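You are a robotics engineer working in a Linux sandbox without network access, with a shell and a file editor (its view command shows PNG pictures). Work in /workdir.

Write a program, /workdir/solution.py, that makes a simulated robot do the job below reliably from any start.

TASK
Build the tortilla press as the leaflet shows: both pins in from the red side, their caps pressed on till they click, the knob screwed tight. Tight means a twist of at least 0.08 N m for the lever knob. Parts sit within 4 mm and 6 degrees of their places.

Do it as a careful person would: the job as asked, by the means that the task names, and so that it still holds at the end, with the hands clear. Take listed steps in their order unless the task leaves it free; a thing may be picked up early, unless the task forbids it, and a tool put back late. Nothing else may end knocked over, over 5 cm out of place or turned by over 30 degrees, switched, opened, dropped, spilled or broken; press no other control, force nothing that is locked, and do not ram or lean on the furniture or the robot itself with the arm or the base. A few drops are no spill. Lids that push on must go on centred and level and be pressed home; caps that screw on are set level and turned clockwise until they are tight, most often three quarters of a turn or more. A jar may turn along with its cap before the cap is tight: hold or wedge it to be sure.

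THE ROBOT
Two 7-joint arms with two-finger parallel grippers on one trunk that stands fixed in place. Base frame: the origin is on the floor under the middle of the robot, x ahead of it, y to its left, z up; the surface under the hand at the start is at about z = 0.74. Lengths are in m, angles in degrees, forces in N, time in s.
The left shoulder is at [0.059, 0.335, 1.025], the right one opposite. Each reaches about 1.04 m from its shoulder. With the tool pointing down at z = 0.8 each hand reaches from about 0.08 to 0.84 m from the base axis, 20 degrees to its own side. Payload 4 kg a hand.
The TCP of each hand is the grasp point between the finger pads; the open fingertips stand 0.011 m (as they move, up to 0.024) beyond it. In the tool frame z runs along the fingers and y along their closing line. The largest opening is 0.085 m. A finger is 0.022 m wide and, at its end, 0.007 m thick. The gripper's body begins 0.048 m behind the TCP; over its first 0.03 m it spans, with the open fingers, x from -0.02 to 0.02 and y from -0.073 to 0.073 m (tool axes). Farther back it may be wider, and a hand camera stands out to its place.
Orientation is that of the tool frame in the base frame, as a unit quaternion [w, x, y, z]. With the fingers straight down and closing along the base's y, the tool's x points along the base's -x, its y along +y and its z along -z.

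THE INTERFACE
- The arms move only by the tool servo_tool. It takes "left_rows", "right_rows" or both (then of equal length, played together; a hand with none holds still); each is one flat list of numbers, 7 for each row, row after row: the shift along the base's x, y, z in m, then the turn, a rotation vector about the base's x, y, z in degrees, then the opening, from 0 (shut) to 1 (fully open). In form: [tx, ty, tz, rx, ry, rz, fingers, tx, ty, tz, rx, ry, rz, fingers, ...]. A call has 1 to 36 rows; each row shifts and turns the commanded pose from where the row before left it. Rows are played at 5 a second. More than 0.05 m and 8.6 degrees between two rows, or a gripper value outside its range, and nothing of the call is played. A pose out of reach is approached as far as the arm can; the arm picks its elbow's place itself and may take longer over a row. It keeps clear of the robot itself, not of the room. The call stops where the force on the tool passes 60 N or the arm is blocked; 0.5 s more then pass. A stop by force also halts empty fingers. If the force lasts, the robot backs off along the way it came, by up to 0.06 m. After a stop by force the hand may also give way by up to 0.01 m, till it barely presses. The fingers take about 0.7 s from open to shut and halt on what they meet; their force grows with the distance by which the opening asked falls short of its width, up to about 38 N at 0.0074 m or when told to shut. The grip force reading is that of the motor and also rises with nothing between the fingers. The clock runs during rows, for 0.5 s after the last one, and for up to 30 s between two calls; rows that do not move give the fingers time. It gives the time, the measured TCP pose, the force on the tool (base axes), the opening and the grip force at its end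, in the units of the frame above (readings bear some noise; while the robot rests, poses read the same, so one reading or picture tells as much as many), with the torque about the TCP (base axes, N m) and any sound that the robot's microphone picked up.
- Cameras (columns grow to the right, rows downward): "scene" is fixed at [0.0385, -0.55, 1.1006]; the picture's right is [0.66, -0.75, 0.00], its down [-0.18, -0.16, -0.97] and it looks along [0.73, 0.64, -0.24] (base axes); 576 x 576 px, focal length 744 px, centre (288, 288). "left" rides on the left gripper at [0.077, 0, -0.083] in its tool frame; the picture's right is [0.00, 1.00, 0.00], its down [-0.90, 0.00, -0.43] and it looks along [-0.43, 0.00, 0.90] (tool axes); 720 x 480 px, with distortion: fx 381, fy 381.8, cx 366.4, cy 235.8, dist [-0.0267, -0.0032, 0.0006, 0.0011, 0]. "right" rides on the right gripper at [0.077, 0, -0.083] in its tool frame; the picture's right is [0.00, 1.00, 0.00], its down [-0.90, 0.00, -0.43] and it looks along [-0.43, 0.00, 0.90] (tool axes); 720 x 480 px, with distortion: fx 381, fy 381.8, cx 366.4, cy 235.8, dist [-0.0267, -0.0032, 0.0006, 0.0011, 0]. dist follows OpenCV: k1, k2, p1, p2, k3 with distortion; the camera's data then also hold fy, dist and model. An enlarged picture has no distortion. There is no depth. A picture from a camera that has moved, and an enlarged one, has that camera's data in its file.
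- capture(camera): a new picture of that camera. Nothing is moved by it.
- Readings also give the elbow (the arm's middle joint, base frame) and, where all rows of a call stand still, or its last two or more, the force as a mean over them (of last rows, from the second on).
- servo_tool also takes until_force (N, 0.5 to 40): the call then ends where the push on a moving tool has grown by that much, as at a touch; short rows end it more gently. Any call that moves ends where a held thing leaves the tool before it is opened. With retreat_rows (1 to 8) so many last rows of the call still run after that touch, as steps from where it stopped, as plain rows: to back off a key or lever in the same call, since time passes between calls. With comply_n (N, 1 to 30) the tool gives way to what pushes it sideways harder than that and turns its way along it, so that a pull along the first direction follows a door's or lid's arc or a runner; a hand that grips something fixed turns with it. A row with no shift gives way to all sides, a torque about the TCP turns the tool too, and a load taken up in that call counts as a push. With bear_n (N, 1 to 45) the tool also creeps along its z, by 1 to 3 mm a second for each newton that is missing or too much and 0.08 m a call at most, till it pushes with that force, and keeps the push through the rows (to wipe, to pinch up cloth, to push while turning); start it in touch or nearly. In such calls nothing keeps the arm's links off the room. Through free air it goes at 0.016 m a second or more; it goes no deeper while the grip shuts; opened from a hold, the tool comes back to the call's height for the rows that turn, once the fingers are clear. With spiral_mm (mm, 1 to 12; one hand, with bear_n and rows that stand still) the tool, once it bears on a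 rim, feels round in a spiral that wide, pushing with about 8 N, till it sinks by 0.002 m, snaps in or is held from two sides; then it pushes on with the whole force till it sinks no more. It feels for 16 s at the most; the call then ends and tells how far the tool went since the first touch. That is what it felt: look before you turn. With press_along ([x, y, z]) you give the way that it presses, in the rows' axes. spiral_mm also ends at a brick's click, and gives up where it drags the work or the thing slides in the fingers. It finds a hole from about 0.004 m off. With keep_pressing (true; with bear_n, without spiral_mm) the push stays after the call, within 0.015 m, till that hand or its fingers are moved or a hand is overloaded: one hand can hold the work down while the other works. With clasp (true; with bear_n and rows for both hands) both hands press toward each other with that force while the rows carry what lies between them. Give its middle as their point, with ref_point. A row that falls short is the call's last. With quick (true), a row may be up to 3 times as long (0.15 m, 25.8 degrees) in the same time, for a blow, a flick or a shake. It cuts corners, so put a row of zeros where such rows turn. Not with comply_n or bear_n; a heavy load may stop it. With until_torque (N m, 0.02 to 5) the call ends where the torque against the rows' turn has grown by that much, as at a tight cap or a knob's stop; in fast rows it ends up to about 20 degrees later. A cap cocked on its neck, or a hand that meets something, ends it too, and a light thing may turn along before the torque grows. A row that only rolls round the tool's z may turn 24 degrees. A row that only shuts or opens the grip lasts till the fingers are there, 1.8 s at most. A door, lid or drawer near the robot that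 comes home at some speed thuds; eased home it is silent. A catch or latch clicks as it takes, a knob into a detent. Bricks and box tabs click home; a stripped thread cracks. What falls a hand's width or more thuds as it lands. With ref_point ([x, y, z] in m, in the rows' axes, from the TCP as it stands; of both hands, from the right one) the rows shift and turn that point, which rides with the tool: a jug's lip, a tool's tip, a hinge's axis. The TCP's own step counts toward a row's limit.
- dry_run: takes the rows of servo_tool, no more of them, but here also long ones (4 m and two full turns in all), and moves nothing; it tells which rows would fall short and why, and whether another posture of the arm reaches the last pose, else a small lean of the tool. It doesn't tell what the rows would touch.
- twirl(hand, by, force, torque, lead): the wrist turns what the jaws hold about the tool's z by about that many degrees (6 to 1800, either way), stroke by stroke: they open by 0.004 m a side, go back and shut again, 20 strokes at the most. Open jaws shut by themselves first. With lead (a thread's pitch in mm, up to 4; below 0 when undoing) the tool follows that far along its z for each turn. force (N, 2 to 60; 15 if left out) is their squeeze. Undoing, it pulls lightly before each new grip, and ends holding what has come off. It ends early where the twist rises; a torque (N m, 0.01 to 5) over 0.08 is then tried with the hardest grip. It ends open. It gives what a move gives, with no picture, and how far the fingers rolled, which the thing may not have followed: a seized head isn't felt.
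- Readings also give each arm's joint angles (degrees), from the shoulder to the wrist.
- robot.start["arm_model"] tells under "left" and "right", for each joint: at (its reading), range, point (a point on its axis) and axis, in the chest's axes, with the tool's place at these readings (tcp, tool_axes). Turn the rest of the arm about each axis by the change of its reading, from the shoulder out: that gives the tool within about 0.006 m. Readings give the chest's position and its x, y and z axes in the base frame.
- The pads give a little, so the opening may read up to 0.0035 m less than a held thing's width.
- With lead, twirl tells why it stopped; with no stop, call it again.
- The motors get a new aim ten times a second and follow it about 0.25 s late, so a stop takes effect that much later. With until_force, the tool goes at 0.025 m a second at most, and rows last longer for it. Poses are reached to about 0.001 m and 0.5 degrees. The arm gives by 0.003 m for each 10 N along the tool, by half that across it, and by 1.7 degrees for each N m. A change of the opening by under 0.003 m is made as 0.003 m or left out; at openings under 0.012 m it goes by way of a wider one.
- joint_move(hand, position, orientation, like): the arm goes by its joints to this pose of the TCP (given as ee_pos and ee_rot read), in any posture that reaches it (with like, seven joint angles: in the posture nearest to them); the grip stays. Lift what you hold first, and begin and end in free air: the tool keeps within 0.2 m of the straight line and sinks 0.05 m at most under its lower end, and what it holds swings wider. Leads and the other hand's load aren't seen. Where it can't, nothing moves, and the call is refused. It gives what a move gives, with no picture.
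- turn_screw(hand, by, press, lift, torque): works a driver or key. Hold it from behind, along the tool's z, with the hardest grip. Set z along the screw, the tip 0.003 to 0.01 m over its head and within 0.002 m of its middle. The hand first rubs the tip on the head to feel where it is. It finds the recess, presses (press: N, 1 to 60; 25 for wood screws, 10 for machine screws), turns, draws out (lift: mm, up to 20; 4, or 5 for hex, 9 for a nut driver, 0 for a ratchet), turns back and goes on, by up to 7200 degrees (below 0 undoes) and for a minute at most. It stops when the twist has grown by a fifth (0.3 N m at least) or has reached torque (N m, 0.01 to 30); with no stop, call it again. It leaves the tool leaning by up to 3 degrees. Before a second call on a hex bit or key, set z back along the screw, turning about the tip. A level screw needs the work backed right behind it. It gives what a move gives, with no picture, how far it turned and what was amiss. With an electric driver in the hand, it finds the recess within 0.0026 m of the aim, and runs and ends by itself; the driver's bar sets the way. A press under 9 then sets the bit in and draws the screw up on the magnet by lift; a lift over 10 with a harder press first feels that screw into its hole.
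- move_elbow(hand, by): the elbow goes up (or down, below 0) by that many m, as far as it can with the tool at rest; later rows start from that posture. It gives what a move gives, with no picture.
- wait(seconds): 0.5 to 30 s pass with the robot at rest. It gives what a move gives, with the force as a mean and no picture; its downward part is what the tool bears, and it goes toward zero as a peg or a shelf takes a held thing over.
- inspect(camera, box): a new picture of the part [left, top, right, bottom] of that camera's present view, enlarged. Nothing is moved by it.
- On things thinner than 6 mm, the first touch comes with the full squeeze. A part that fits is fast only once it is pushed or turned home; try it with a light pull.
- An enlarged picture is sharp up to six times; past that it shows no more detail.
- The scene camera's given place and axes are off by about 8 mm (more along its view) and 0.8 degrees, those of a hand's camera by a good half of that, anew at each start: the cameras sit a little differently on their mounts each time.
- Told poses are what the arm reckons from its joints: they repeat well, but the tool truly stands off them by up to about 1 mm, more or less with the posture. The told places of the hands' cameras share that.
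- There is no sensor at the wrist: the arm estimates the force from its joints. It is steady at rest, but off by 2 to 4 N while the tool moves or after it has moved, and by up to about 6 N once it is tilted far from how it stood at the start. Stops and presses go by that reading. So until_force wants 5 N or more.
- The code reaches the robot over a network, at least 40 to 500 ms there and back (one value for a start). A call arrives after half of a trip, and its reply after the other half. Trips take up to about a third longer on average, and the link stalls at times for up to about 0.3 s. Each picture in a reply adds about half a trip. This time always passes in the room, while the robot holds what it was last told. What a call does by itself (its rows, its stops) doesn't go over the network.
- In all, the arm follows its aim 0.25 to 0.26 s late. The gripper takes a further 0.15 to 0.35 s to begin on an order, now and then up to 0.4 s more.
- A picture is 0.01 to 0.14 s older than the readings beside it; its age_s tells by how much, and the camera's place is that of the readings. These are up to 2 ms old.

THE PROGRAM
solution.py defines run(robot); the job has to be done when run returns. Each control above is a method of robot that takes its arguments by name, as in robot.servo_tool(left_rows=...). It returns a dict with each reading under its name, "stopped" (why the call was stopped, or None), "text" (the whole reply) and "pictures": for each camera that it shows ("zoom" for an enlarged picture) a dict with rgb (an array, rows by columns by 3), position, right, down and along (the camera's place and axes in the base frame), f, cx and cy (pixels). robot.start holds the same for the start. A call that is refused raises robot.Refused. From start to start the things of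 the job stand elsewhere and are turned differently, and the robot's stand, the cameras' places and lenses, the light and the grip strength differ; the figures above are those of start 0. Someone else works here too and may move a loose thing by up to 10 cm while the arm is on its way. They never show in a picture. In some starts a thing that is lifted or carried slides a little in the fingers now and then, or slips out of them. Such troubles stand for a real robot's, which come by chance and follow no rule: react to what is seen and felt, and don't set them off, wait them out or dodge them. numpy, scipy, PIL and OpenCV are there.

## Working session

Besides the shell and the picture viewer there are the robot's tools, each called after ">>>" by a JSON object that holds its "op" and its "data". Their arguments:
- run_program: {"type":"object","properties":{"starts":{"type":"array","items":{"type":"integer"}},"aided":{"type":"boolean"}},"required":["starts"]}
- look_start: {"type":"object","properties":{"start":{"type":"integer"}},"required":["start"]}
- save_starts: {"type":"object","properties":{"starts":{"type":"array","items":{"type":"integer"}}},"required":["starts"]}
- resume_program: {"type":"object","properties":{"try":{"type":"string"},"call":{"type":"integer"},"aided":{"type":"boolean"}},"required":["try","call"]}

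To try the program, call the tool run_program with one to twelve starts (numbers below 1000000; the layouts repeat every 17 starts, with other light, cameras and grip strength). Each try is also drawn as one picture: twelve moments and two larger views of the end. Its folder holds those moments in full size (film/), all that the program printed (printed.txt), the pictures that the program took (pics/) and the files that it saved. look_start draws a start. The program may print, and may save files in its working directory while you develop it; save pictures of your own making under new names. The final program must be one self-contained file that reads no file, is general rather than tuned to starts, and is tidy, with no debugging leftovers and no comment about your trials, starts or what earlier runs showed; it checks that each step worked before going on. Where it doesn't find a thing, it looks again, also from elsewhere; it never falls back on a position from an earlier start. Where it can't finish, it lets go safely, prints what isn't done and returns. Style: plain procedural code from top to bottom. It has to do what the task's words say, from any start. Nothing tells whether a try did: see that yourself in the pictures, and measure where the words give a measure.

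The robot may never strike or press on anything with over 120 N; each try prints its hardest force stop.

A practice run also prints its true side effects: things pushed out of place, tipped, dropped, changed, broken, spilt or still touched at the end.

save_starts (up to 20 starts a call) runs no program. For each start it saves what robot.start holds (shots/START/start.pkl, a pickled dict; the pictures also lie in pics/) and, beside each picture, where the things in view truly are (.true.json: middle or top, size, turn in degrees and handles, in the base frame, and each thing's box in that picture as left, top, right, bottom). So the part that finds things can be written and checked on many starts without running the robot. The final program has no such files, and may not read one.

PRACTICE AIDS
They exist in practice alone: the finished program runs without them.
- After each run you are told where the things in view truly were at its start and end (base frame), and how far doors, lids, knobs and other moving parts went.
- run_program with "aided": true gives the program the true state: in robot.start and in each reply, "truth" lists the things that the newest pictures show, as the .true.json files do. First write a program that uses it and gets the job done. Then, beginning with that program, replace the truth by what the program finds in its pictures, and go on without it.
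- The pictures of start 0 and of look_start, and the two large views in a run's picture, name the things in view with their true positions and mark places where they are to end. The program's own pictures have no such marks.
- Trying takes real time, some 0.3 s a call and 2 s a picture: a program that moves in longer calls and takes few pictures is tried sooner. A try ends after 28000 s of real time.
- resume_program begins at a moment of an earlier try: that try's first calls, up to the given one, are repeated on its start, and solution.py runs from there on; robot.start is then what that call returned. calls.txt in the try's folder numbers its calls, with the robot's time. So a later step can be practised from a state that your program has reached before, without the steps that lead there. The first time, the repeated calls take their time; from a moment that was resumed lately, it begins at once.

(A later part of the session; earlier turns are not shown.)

View /workdir/pics/m0.png

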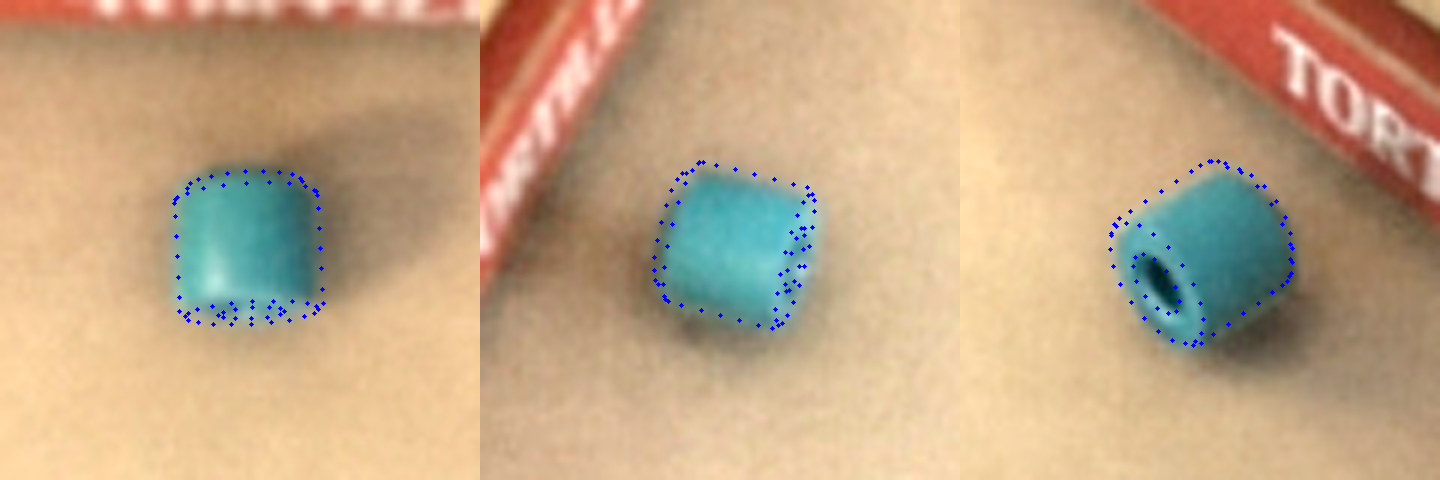

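```bash
cd /workdir && ls src && wc -l src/*.py && cat src/1_model.py
```

```text
1_model.py
2_vision.py
3_motion.py
4_finding.py
5_planning.py
6_steps.py
  345 src/1_model.py
  350 src/2_vision.py
  218 src/3_motion.py
  206 src/4_finding.py
  142 src/5_planning.py
  315 src/6_steps.py
 1576 total
"""Build the tortilla press as its leaflet shows.

Lengths are in mm and angles in degrees; a pose is a 4 x 4 matrix.  The hand cameras find every
part by matching its edges and paint.  While one hand sets a part the other watches, so that the
part's seat in the fingers is measured against the press before it goes in.
"""
from functools import lru_cache, reduce
from itertools import product

import cv2
import numpy as np
from scipy.spatial import ConvexHull
from scipy.spatial.transform import Rotation


class Trouble(Exception):
    """A step did not go as planned."""


class Moved(Trouble):
    """A part is no longer where it was."""


# ---------------------------------------------------------------- poses

def shift(x=0.0, y=0.0, z=0.0):
    pose = np.eye(4)
    pose[:3, 3] = x, y, z
    return pose


def turn(x=0.0, y=0.0, z=0.0):
    pose = np.eye(4)
    pose[:3, :3] = Rotation.from_rotvec([x, y, z], degrees=True).as_matrix()
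    return pose


def turn_of(pose):
    return Rotation.from_matrix(pose[:3, :3]).as_rotvec(degrees=True)


def placed(pose, position):
    pose = pose.copy()
    pose[:3, 3] = position
    return pose


def apply(pose, points):
    return np.asarray(points, float) @ pose[:3, :3].T + pose[:3, 3]


def difference(start, goal):
    return np.r_[goal[:3, 3] - start[:3, 3], turn_of(goal @ inv(start))]


def stepped(pose, step):
    return placed(turn(*step[3:]) @ pose, pose[:3, 3] + step[:3])


def heading(pose):
    return np.degrees(np.arctan2(pose[1, 0], pose[0, 0]))


AHEAD, UP = np.array([1.0, 0.0, 0.0]), np.array([0.0, 0.0, 1.0])
inv = np.linalg.inv
norm = np.linalg.norm


# ---------------------------------------------------------------- shapes of the kit and the hand

def line(a, b):
    """Samples along an edge: rows of point and direction."""
    a, b = np.array(a, float), np.array(b, float)
    count = int(np.clip(norm(b - a) / 3, 4, 24))
    along = (np.arange(count)[:, None] + 0.7) / (count + 0.4)
    return np.c_[a + along * (b - a), np.tile((b - a) / norm(b - a), (count, 1))]


def oblong(x, y, z, half_x, half_y):
    corners = [(x + i * half_x, y + j * half_y, z) for i, j in ((-1, -1), (1, -1), (1, 1), (-1, 1))]
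    return np.vstack([line(corners[i - 1], corners[i]) for i in range(4)])


def ring(centre, radius, axis=2, count=20):
    angle = np.linspace(0, 2 * np.pi, count, endpoint=False)[:, None]
    u, v = np.eye(3)[(axis + 1) % 3], np.eye(3)[(axis + 2) % 3]
    return np.c_[centre + radius * (np.cos(angle) * u + np.sin(angle) * v), np.cos(angle) * v - np.sin(angle) * u]


def block(xs, ys, zs):
    """The corners of a box."""
    return np.array([(x, y, z) for x in xs for y in ys for z in zs], float)


def block_edges(corners):
    """The edges of a box, drawn in a little for their rounding."""
    corners = corners - 0.15 * np.sign(corners - corners.mean(0))
    return np.vstack([line(corners[i], corners[i | bit]) for i in range(8) for bit in (1, 2, 4) if not i & bit])


def lathe(profile):
    """The corners of a convex turned piece; the profile lists heights with their radii."""
    return np.vstack([ring((0, 0, z), radius, count=16)[:, :3] for z, radius in profile])


def shape(solids, edges, paint=(), profiles=()):
    """Convex solids for hiding and touching, edges and turned outlines for matching, spots of paint."""
    solids = list(solids) + [lathe(profile) for profile in profiles]
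    return {
        'corners': solids,
        'planes': [np.unique(ConvexHull(corners).equations.round(5), axis=0) for corners in solids],
        'edges': np.vstack(edges) if edges else np.zeros((0, 6)),
        'profiles': profiles,
        'spots': np.vstack([points[:, :3] for _, points in paint]) if paint else np.zeros((0, 3)),
        'colours': np.array([colour for colour, points in paint for _ in points], int),
    }


RED, TEAL, YELLOW, DARK = range(4)
BORE = 4.45


def bore(x, y, z):
    """The two mouths of a hole that runs along x through a part 2 x thick: edges and dark spots."""
    return ([ring((side, y, z), BORE, 0) for side in (-x, x)],
            [(DARK, ring((side, y, z), 1.5, 0, 4)) for side in (-x, x)])


def base_shape():
    """The origin is the middle of the top face; the red side faces -x."""
    body = block((-80, 80), (-125, 125), (-26, 0))
    mortises = [(x, y, half) for x in (-21, 21) for y, half in ((98, 9.25), (-98, 12.25))]
    edges = [line((x, -123, 0), (x, 123, 0)) for x in (-79, -71, 79.85)]
    edges += [line((-70, y, 0), (80, y, 0)) for y in (-124.85, 124.85)]
    edges += [oblong(x, y, 0, 6.15, half) for x, y, half in mortises]
    paint = [(RED, line((-75, -120, 0), (-75, 120, 0)))]
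    paint += [(DARK, ring((x, y, 0), 3, count=4)) for x, y, _ in mortises]
    return shape([body], edges, paint)


def post_shape(height, hole, tenon):
    """The origin is the middle of the shoulder, with the tenon below it."""
    body = block((-9, 9), (-16, 16), (0, height))
    peg = np.vstack([block((-6, 6), (-tenon, tenon), (-13.7, 0)), block((-4.5, 4.5), (1.5 - tenon, tenon - 1.5), (-16,))])
    rims, spots = bore(9, 0, hole)
    flanks = [line((x, y, -13.7), (x, y, 0)) for x in (-5.9, 5.9) for y in (0.1 - tenon, tenon - 0.1)]
    tip = [oblong(0, 0, -13.7, 5.9, tenon - 0.1), oblong(0, 0, -15.9, 4.5, tenon - 1.5)]
    return shape([body, peg], [block_edges(body)] + flanks + tip + rims, spots)


def plate_shape():
    """The origin is the middle of the slab's underside; the rib's hole is towards +y."""
    slab = block((-70, 70), (-75, 75), (0, 20))
    rib = block((-11, 11), (-65.5, 107.7), (20, 48))
    rims, spots = bore(11, 92.8, 34)
    flowers = [(RED if y == 0 else TEAL, ring((x, y, 20), 12 if y == 0 else 8, count=8))
               for x in (-41.3, 41.3) for y in (-41.7, 0, 41.7)]
    return shape([slab, rib], [block_edges(slab), block_edges(rib)] + rims, spots + flowers)


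def lever_shape():
    """The origin is the middle of the underside; the hole is towards -y and the stud towards +y."""
    bar = block((-11, 11), (-130.4, 130.4), (0, 24))
    rims, spots = bore(11, -114.8, 12)
    stud = lathe([(24, 3), (36, 3)]) + (0, STUD, 0)
    return shape([bar, stud], [block_edges(bar), ring((0, STUD, 35.3), 2.7, count=10)] + rims, spots)


def pin_shape():
    """The origin is under the head; z runs to the tip."""
    paint = [(RED, ring((0, 0, z), 10, count=12)) for z in (-10, -4)] + [(RED, ring((0, 0, -14), 5, count=6))]
    edges = [ring((0, 0, -13.6), 9.5), ring((0, 0, -0.3), 9.7), ring((0, 0, 75), 1.7, count=8)]
    return shape([], edges, paint, [[(-14, 8.6), (-12.6, 10), (-1, 10), (0, 9)], [(0, 3.7), (70, 3.7), (75, 1.8)]])


def cap_shape():
    """The origin is the middle of the mouth; z runs to the closed end."""
    paint = [(TEAL, ring((0, 0, z), radius, count=10)) for z, radius in ((0, 7.5), (4, 10), (13, 10), (18, 4))]
    edges = [ring((0, 0, 0), 9.3), ring((0, 0, 0), 4.6, count=12), ring((0, 0, 16), 9.95), ring((0, 0, 18), 8)]
    return shape([], edges, paint, [[(0, 9.3), (0.8, 10), (16, 10), (18, 8)]])


def knob_shape():
    """The origin is the middle of the foot."""
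    head = [(10, 8.9), (15.6, 14.2), (20.7, 15.8), (27.7, 15.8), (33, 12.2), (35.8, 5.3), (36, 0.5)]
    paint = [(YELLOW, ring((0, 0, z), radius, count=10)) for z, radius in ((4, 10.2), (24, 15.8), (31, 13.6), (35, 7))]
    return shape([], [ring((0, 0, 0), 10.2)], paint, [[(0, 10.2), (5.8, 10.2), (10, 8.9)], head])


def holder_shape():
    """The origin is the middle of the underside."""
    tray = block((-122, 122), (-80, 80), (0, 4))
    stand = block((27.5, 117.5), (-55, 75), (4, 18))
    cradles = [block((x, x + 5), (y - 8, y + 8), (4, 23)) for x in (-97, -49) for y in (59, 4)]
    cradles += [block((x - 2, x + 20), (-72, -50), (4, 12)) for x in (-104.8, -39.5)]
    return shape([tray, stand] + cradles, [oblong(0, 0, 4, 122, 80), block_edges(stand)])


def board_shape():
    """The board under the kit, with the leaflet behind it; the origin lies under the base's middle."""
    board = block((-162, 100), (-360, 360), (-40, 0))
    table = block((-400, 400), (-700, 700), (-60, -8))
    leaflet = np.vstack([block((125, 260), (-260, 260), (-8,)), block((200, 260), (-260, 260), (260,))])
    return shape([board, table, leaflet], [])


def fingertip(width):
    """How far the fingertips stand beyond the TCP at this opening."""
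    return min(24.0, np.sqrt(57.15 ** 2 - (width / 2 - 5.1) ** 2) - 32)


@lru_cache(maxsize=None)
def hand_shape(width):
    """The hand in its tool frame; the camera is the last solid."""
    tip, inner = fingertip(width), width / 2
    solids = []
    for side in (-1, 1):
        mirror = np.array([1, side, 1])
        solids.append(block((-11, 11), (inner, inner + 7.5), (tip - 38, tip)) * mirror)
        solids.append(np.vstack([block((-11, 11), (inner + 5, inner + 12), (tip - 18,)),
                                 block((-14, 14), (inner + 3, inner + 21), (tip - 40,)),
                                 block((-14, 14), (inner + 4, inner + 32), (tip - 62,))]) * mirror)
        solids.append(np.vstack([block((-19, 19), (inner + 2, inner + 30), (tip - 50,)),
                                 block((-19, 19), (5, max(66, inner + 31)), (-88,))]) * mirror)
    solids.append(np.vstack([block((-22, 22), (-30, 30), (-55,)), lathe([(-85, 42), (-140, 44)])]))
    solids.append(lathe([(-140, 48), (-330, 48)]))
    solids.append(block((-72, -30), (-18, 18), (-130, -80)))
    solids.append(block((40, 100), (-20, 20), (-125, -76)))
    return shape(solids, [])


BOARD = 748     # the height of the board's top
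STUD = 114.5    # from the lever's middle to its stud
SHAPES = {
    'board': board_shape(), 'base': base_shape(), 'holder': holder_shape(), 'plate': plate_shape(), 'lever': lever_shape(),
    'knob': knob_shape(), 'short post': post_shape(47, 34, 9), 'tall post': post_shape(76, 60, 12),
    'pin': pin_shape(), 'cap': cap_shape(),
}
ALONG_X = turn(y=90)

# The seats of the holder, and the places of the parts on the base (the knob's is on the lever).
SEATS = {
    'short post 1': shift(100, 50, 22), 'short post 2': shift(45, 50, 22),
    'tall post 1': shift(100, -30, 22), 'tall post 2': shift(45, -30, 22),
    'pin 1': shift(-100, 59, 22) @ ALONG_X, 'pin 2': shift(-100, 4, 22) @ ALONG_X,
    'cap 1': shift(-104.8, -61, 20) @ ALONG_X, 'cap 2': shift(-39.5, -61, 20) @ ALONG_X,
}
PLACES = {
    'short post 1': shift(21, 98, 0), 'short post 2': shift(-21, 98, 0),
    'tall post 1': shift(21, -98, 0), 'tall post 2': shift(-21, -98, 0),
    'plate': shift(0, 5.2, 0), 'lever': shift(0, 16.8, 48), 'knob': shift(0, STUD, 24),
    'pin 1': shift(-30, 98, 34) @ ALONG_X, 'pin 2': shift(-30, -98, 60) @ ALONG_X,
    'cap 1': shift(31, 98, 34) @ ALONG_X, 'cap 2': shift(31, -98, 60) @ ALONG_X,
}

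# How much a part may shift and turn in its seat or place, in its own axes.
PLAY = {
    'short post': [0.25, 0.25, 0.15, 0.6, 0.6, 0.8], 'tall post': [0.25, 0.25, 0.15, 0.6, 0.6, 0.8],
    'plate': [1, 1.5, 0.15, 0.1, 0.1, 1], 'lever': [1, 1.5, 0.3, 0.2, 0.3, 1], 'knob': [0.3, 0.3, 1, 0.5, 0.5, 1],
    'pin': [0.5, 0.5, 1.5, 0.5, 0.5, 1], 'cap': [0.5, 0.5, 1.5, 0.5, 0.5, 1],
}

# The ways in which a part comes to rest on a flat top.
POST_RESTS = [turn(y=90), turn(x=90), turn()]
RESTS = {'short post': POST_RESTS, 'tall post': POST_RESTS, 'plate': [turn()], 'lever': [turn(), turn(y=90), turn(y=-90)],
         'pin': [turn(y=95)], 'cap': [turn(y=90), turn(), turn(x=180)], 'knob': [turn(), turn(y=78)]}


def kind(name):
    return name.rstrip(' 12')


def carrier_of(name):
    return 'lever' if name == 'knob' else 'base'


def hull_of(name):
    return np.vstack(SHAPES[kind(name)]['corners'])


def centre_of(name):
    """The middle of a part, in its own axes."""
    return (hull_of(name).min(axis=0) + hull_of(name).max(axis=0)) / 2


def centred(name, pose, point):
    """A part turned as in this pose, with its middle at a point."""
    return shift(*point - apply(pose, centre_of(name))) @ pose


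def spins(name):
    """The turns about its own z that leave a part looking the same."""
    step = 12 if SHAPES[kind(name)]['profiles'] else 180 if 'post' in name else 360
    return [turn(z=angle) for angle in range(0, 360, step)]


# ---------------------------------------------------------------- what is known of the scene

HANDS = ('left', 'right')
parts = {}       # name -> (what it rides on: None, a hand or another part; its pose on that)
readings = {}    # the robot's newest readings
openings = {}    # hand -> the opening last asked of it
aims = {}        # hand -> the pose last asked of it
cameras = {}     # hand -> its camera's lens and told place on the tool
mounts = {}      # hand -> how its camera truly sits, against that told place
fastened = set() # the parts that have been felt or heard to go home


def tool(hand):
    w, x, y, z = readings[hand + '_ee_rot']
    pose = shift(*np.array(readings[hand + '_ee_pos']) * 1000)
    pose[:3, :3] = Rotation.from_quat([x, y, z, w]).as_matrix()
    return pose


def width(hand):
    return readings[hand + '_grip_width'] * 1000


def where(name):
    if name is None:
        return np.eye(4)
    if name in HANDS:
        return tool(name)
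    parent, pose = parts[name]
    return where(parent) @ pose


def put(name, pose, parent=None):
    parts[name] = (parent, inv(where(parent)) @ pose)


def move_to(name, pose):
    put(name, pose, parts[name][0])


def place_of(name):
    return where(carrier_of(name)) @ PLACES[name]


def family(name):
    """A part with all that rides on it."""
    return [name] + [member for child in parts if parts[child][0] == name for member in family(child)]
```

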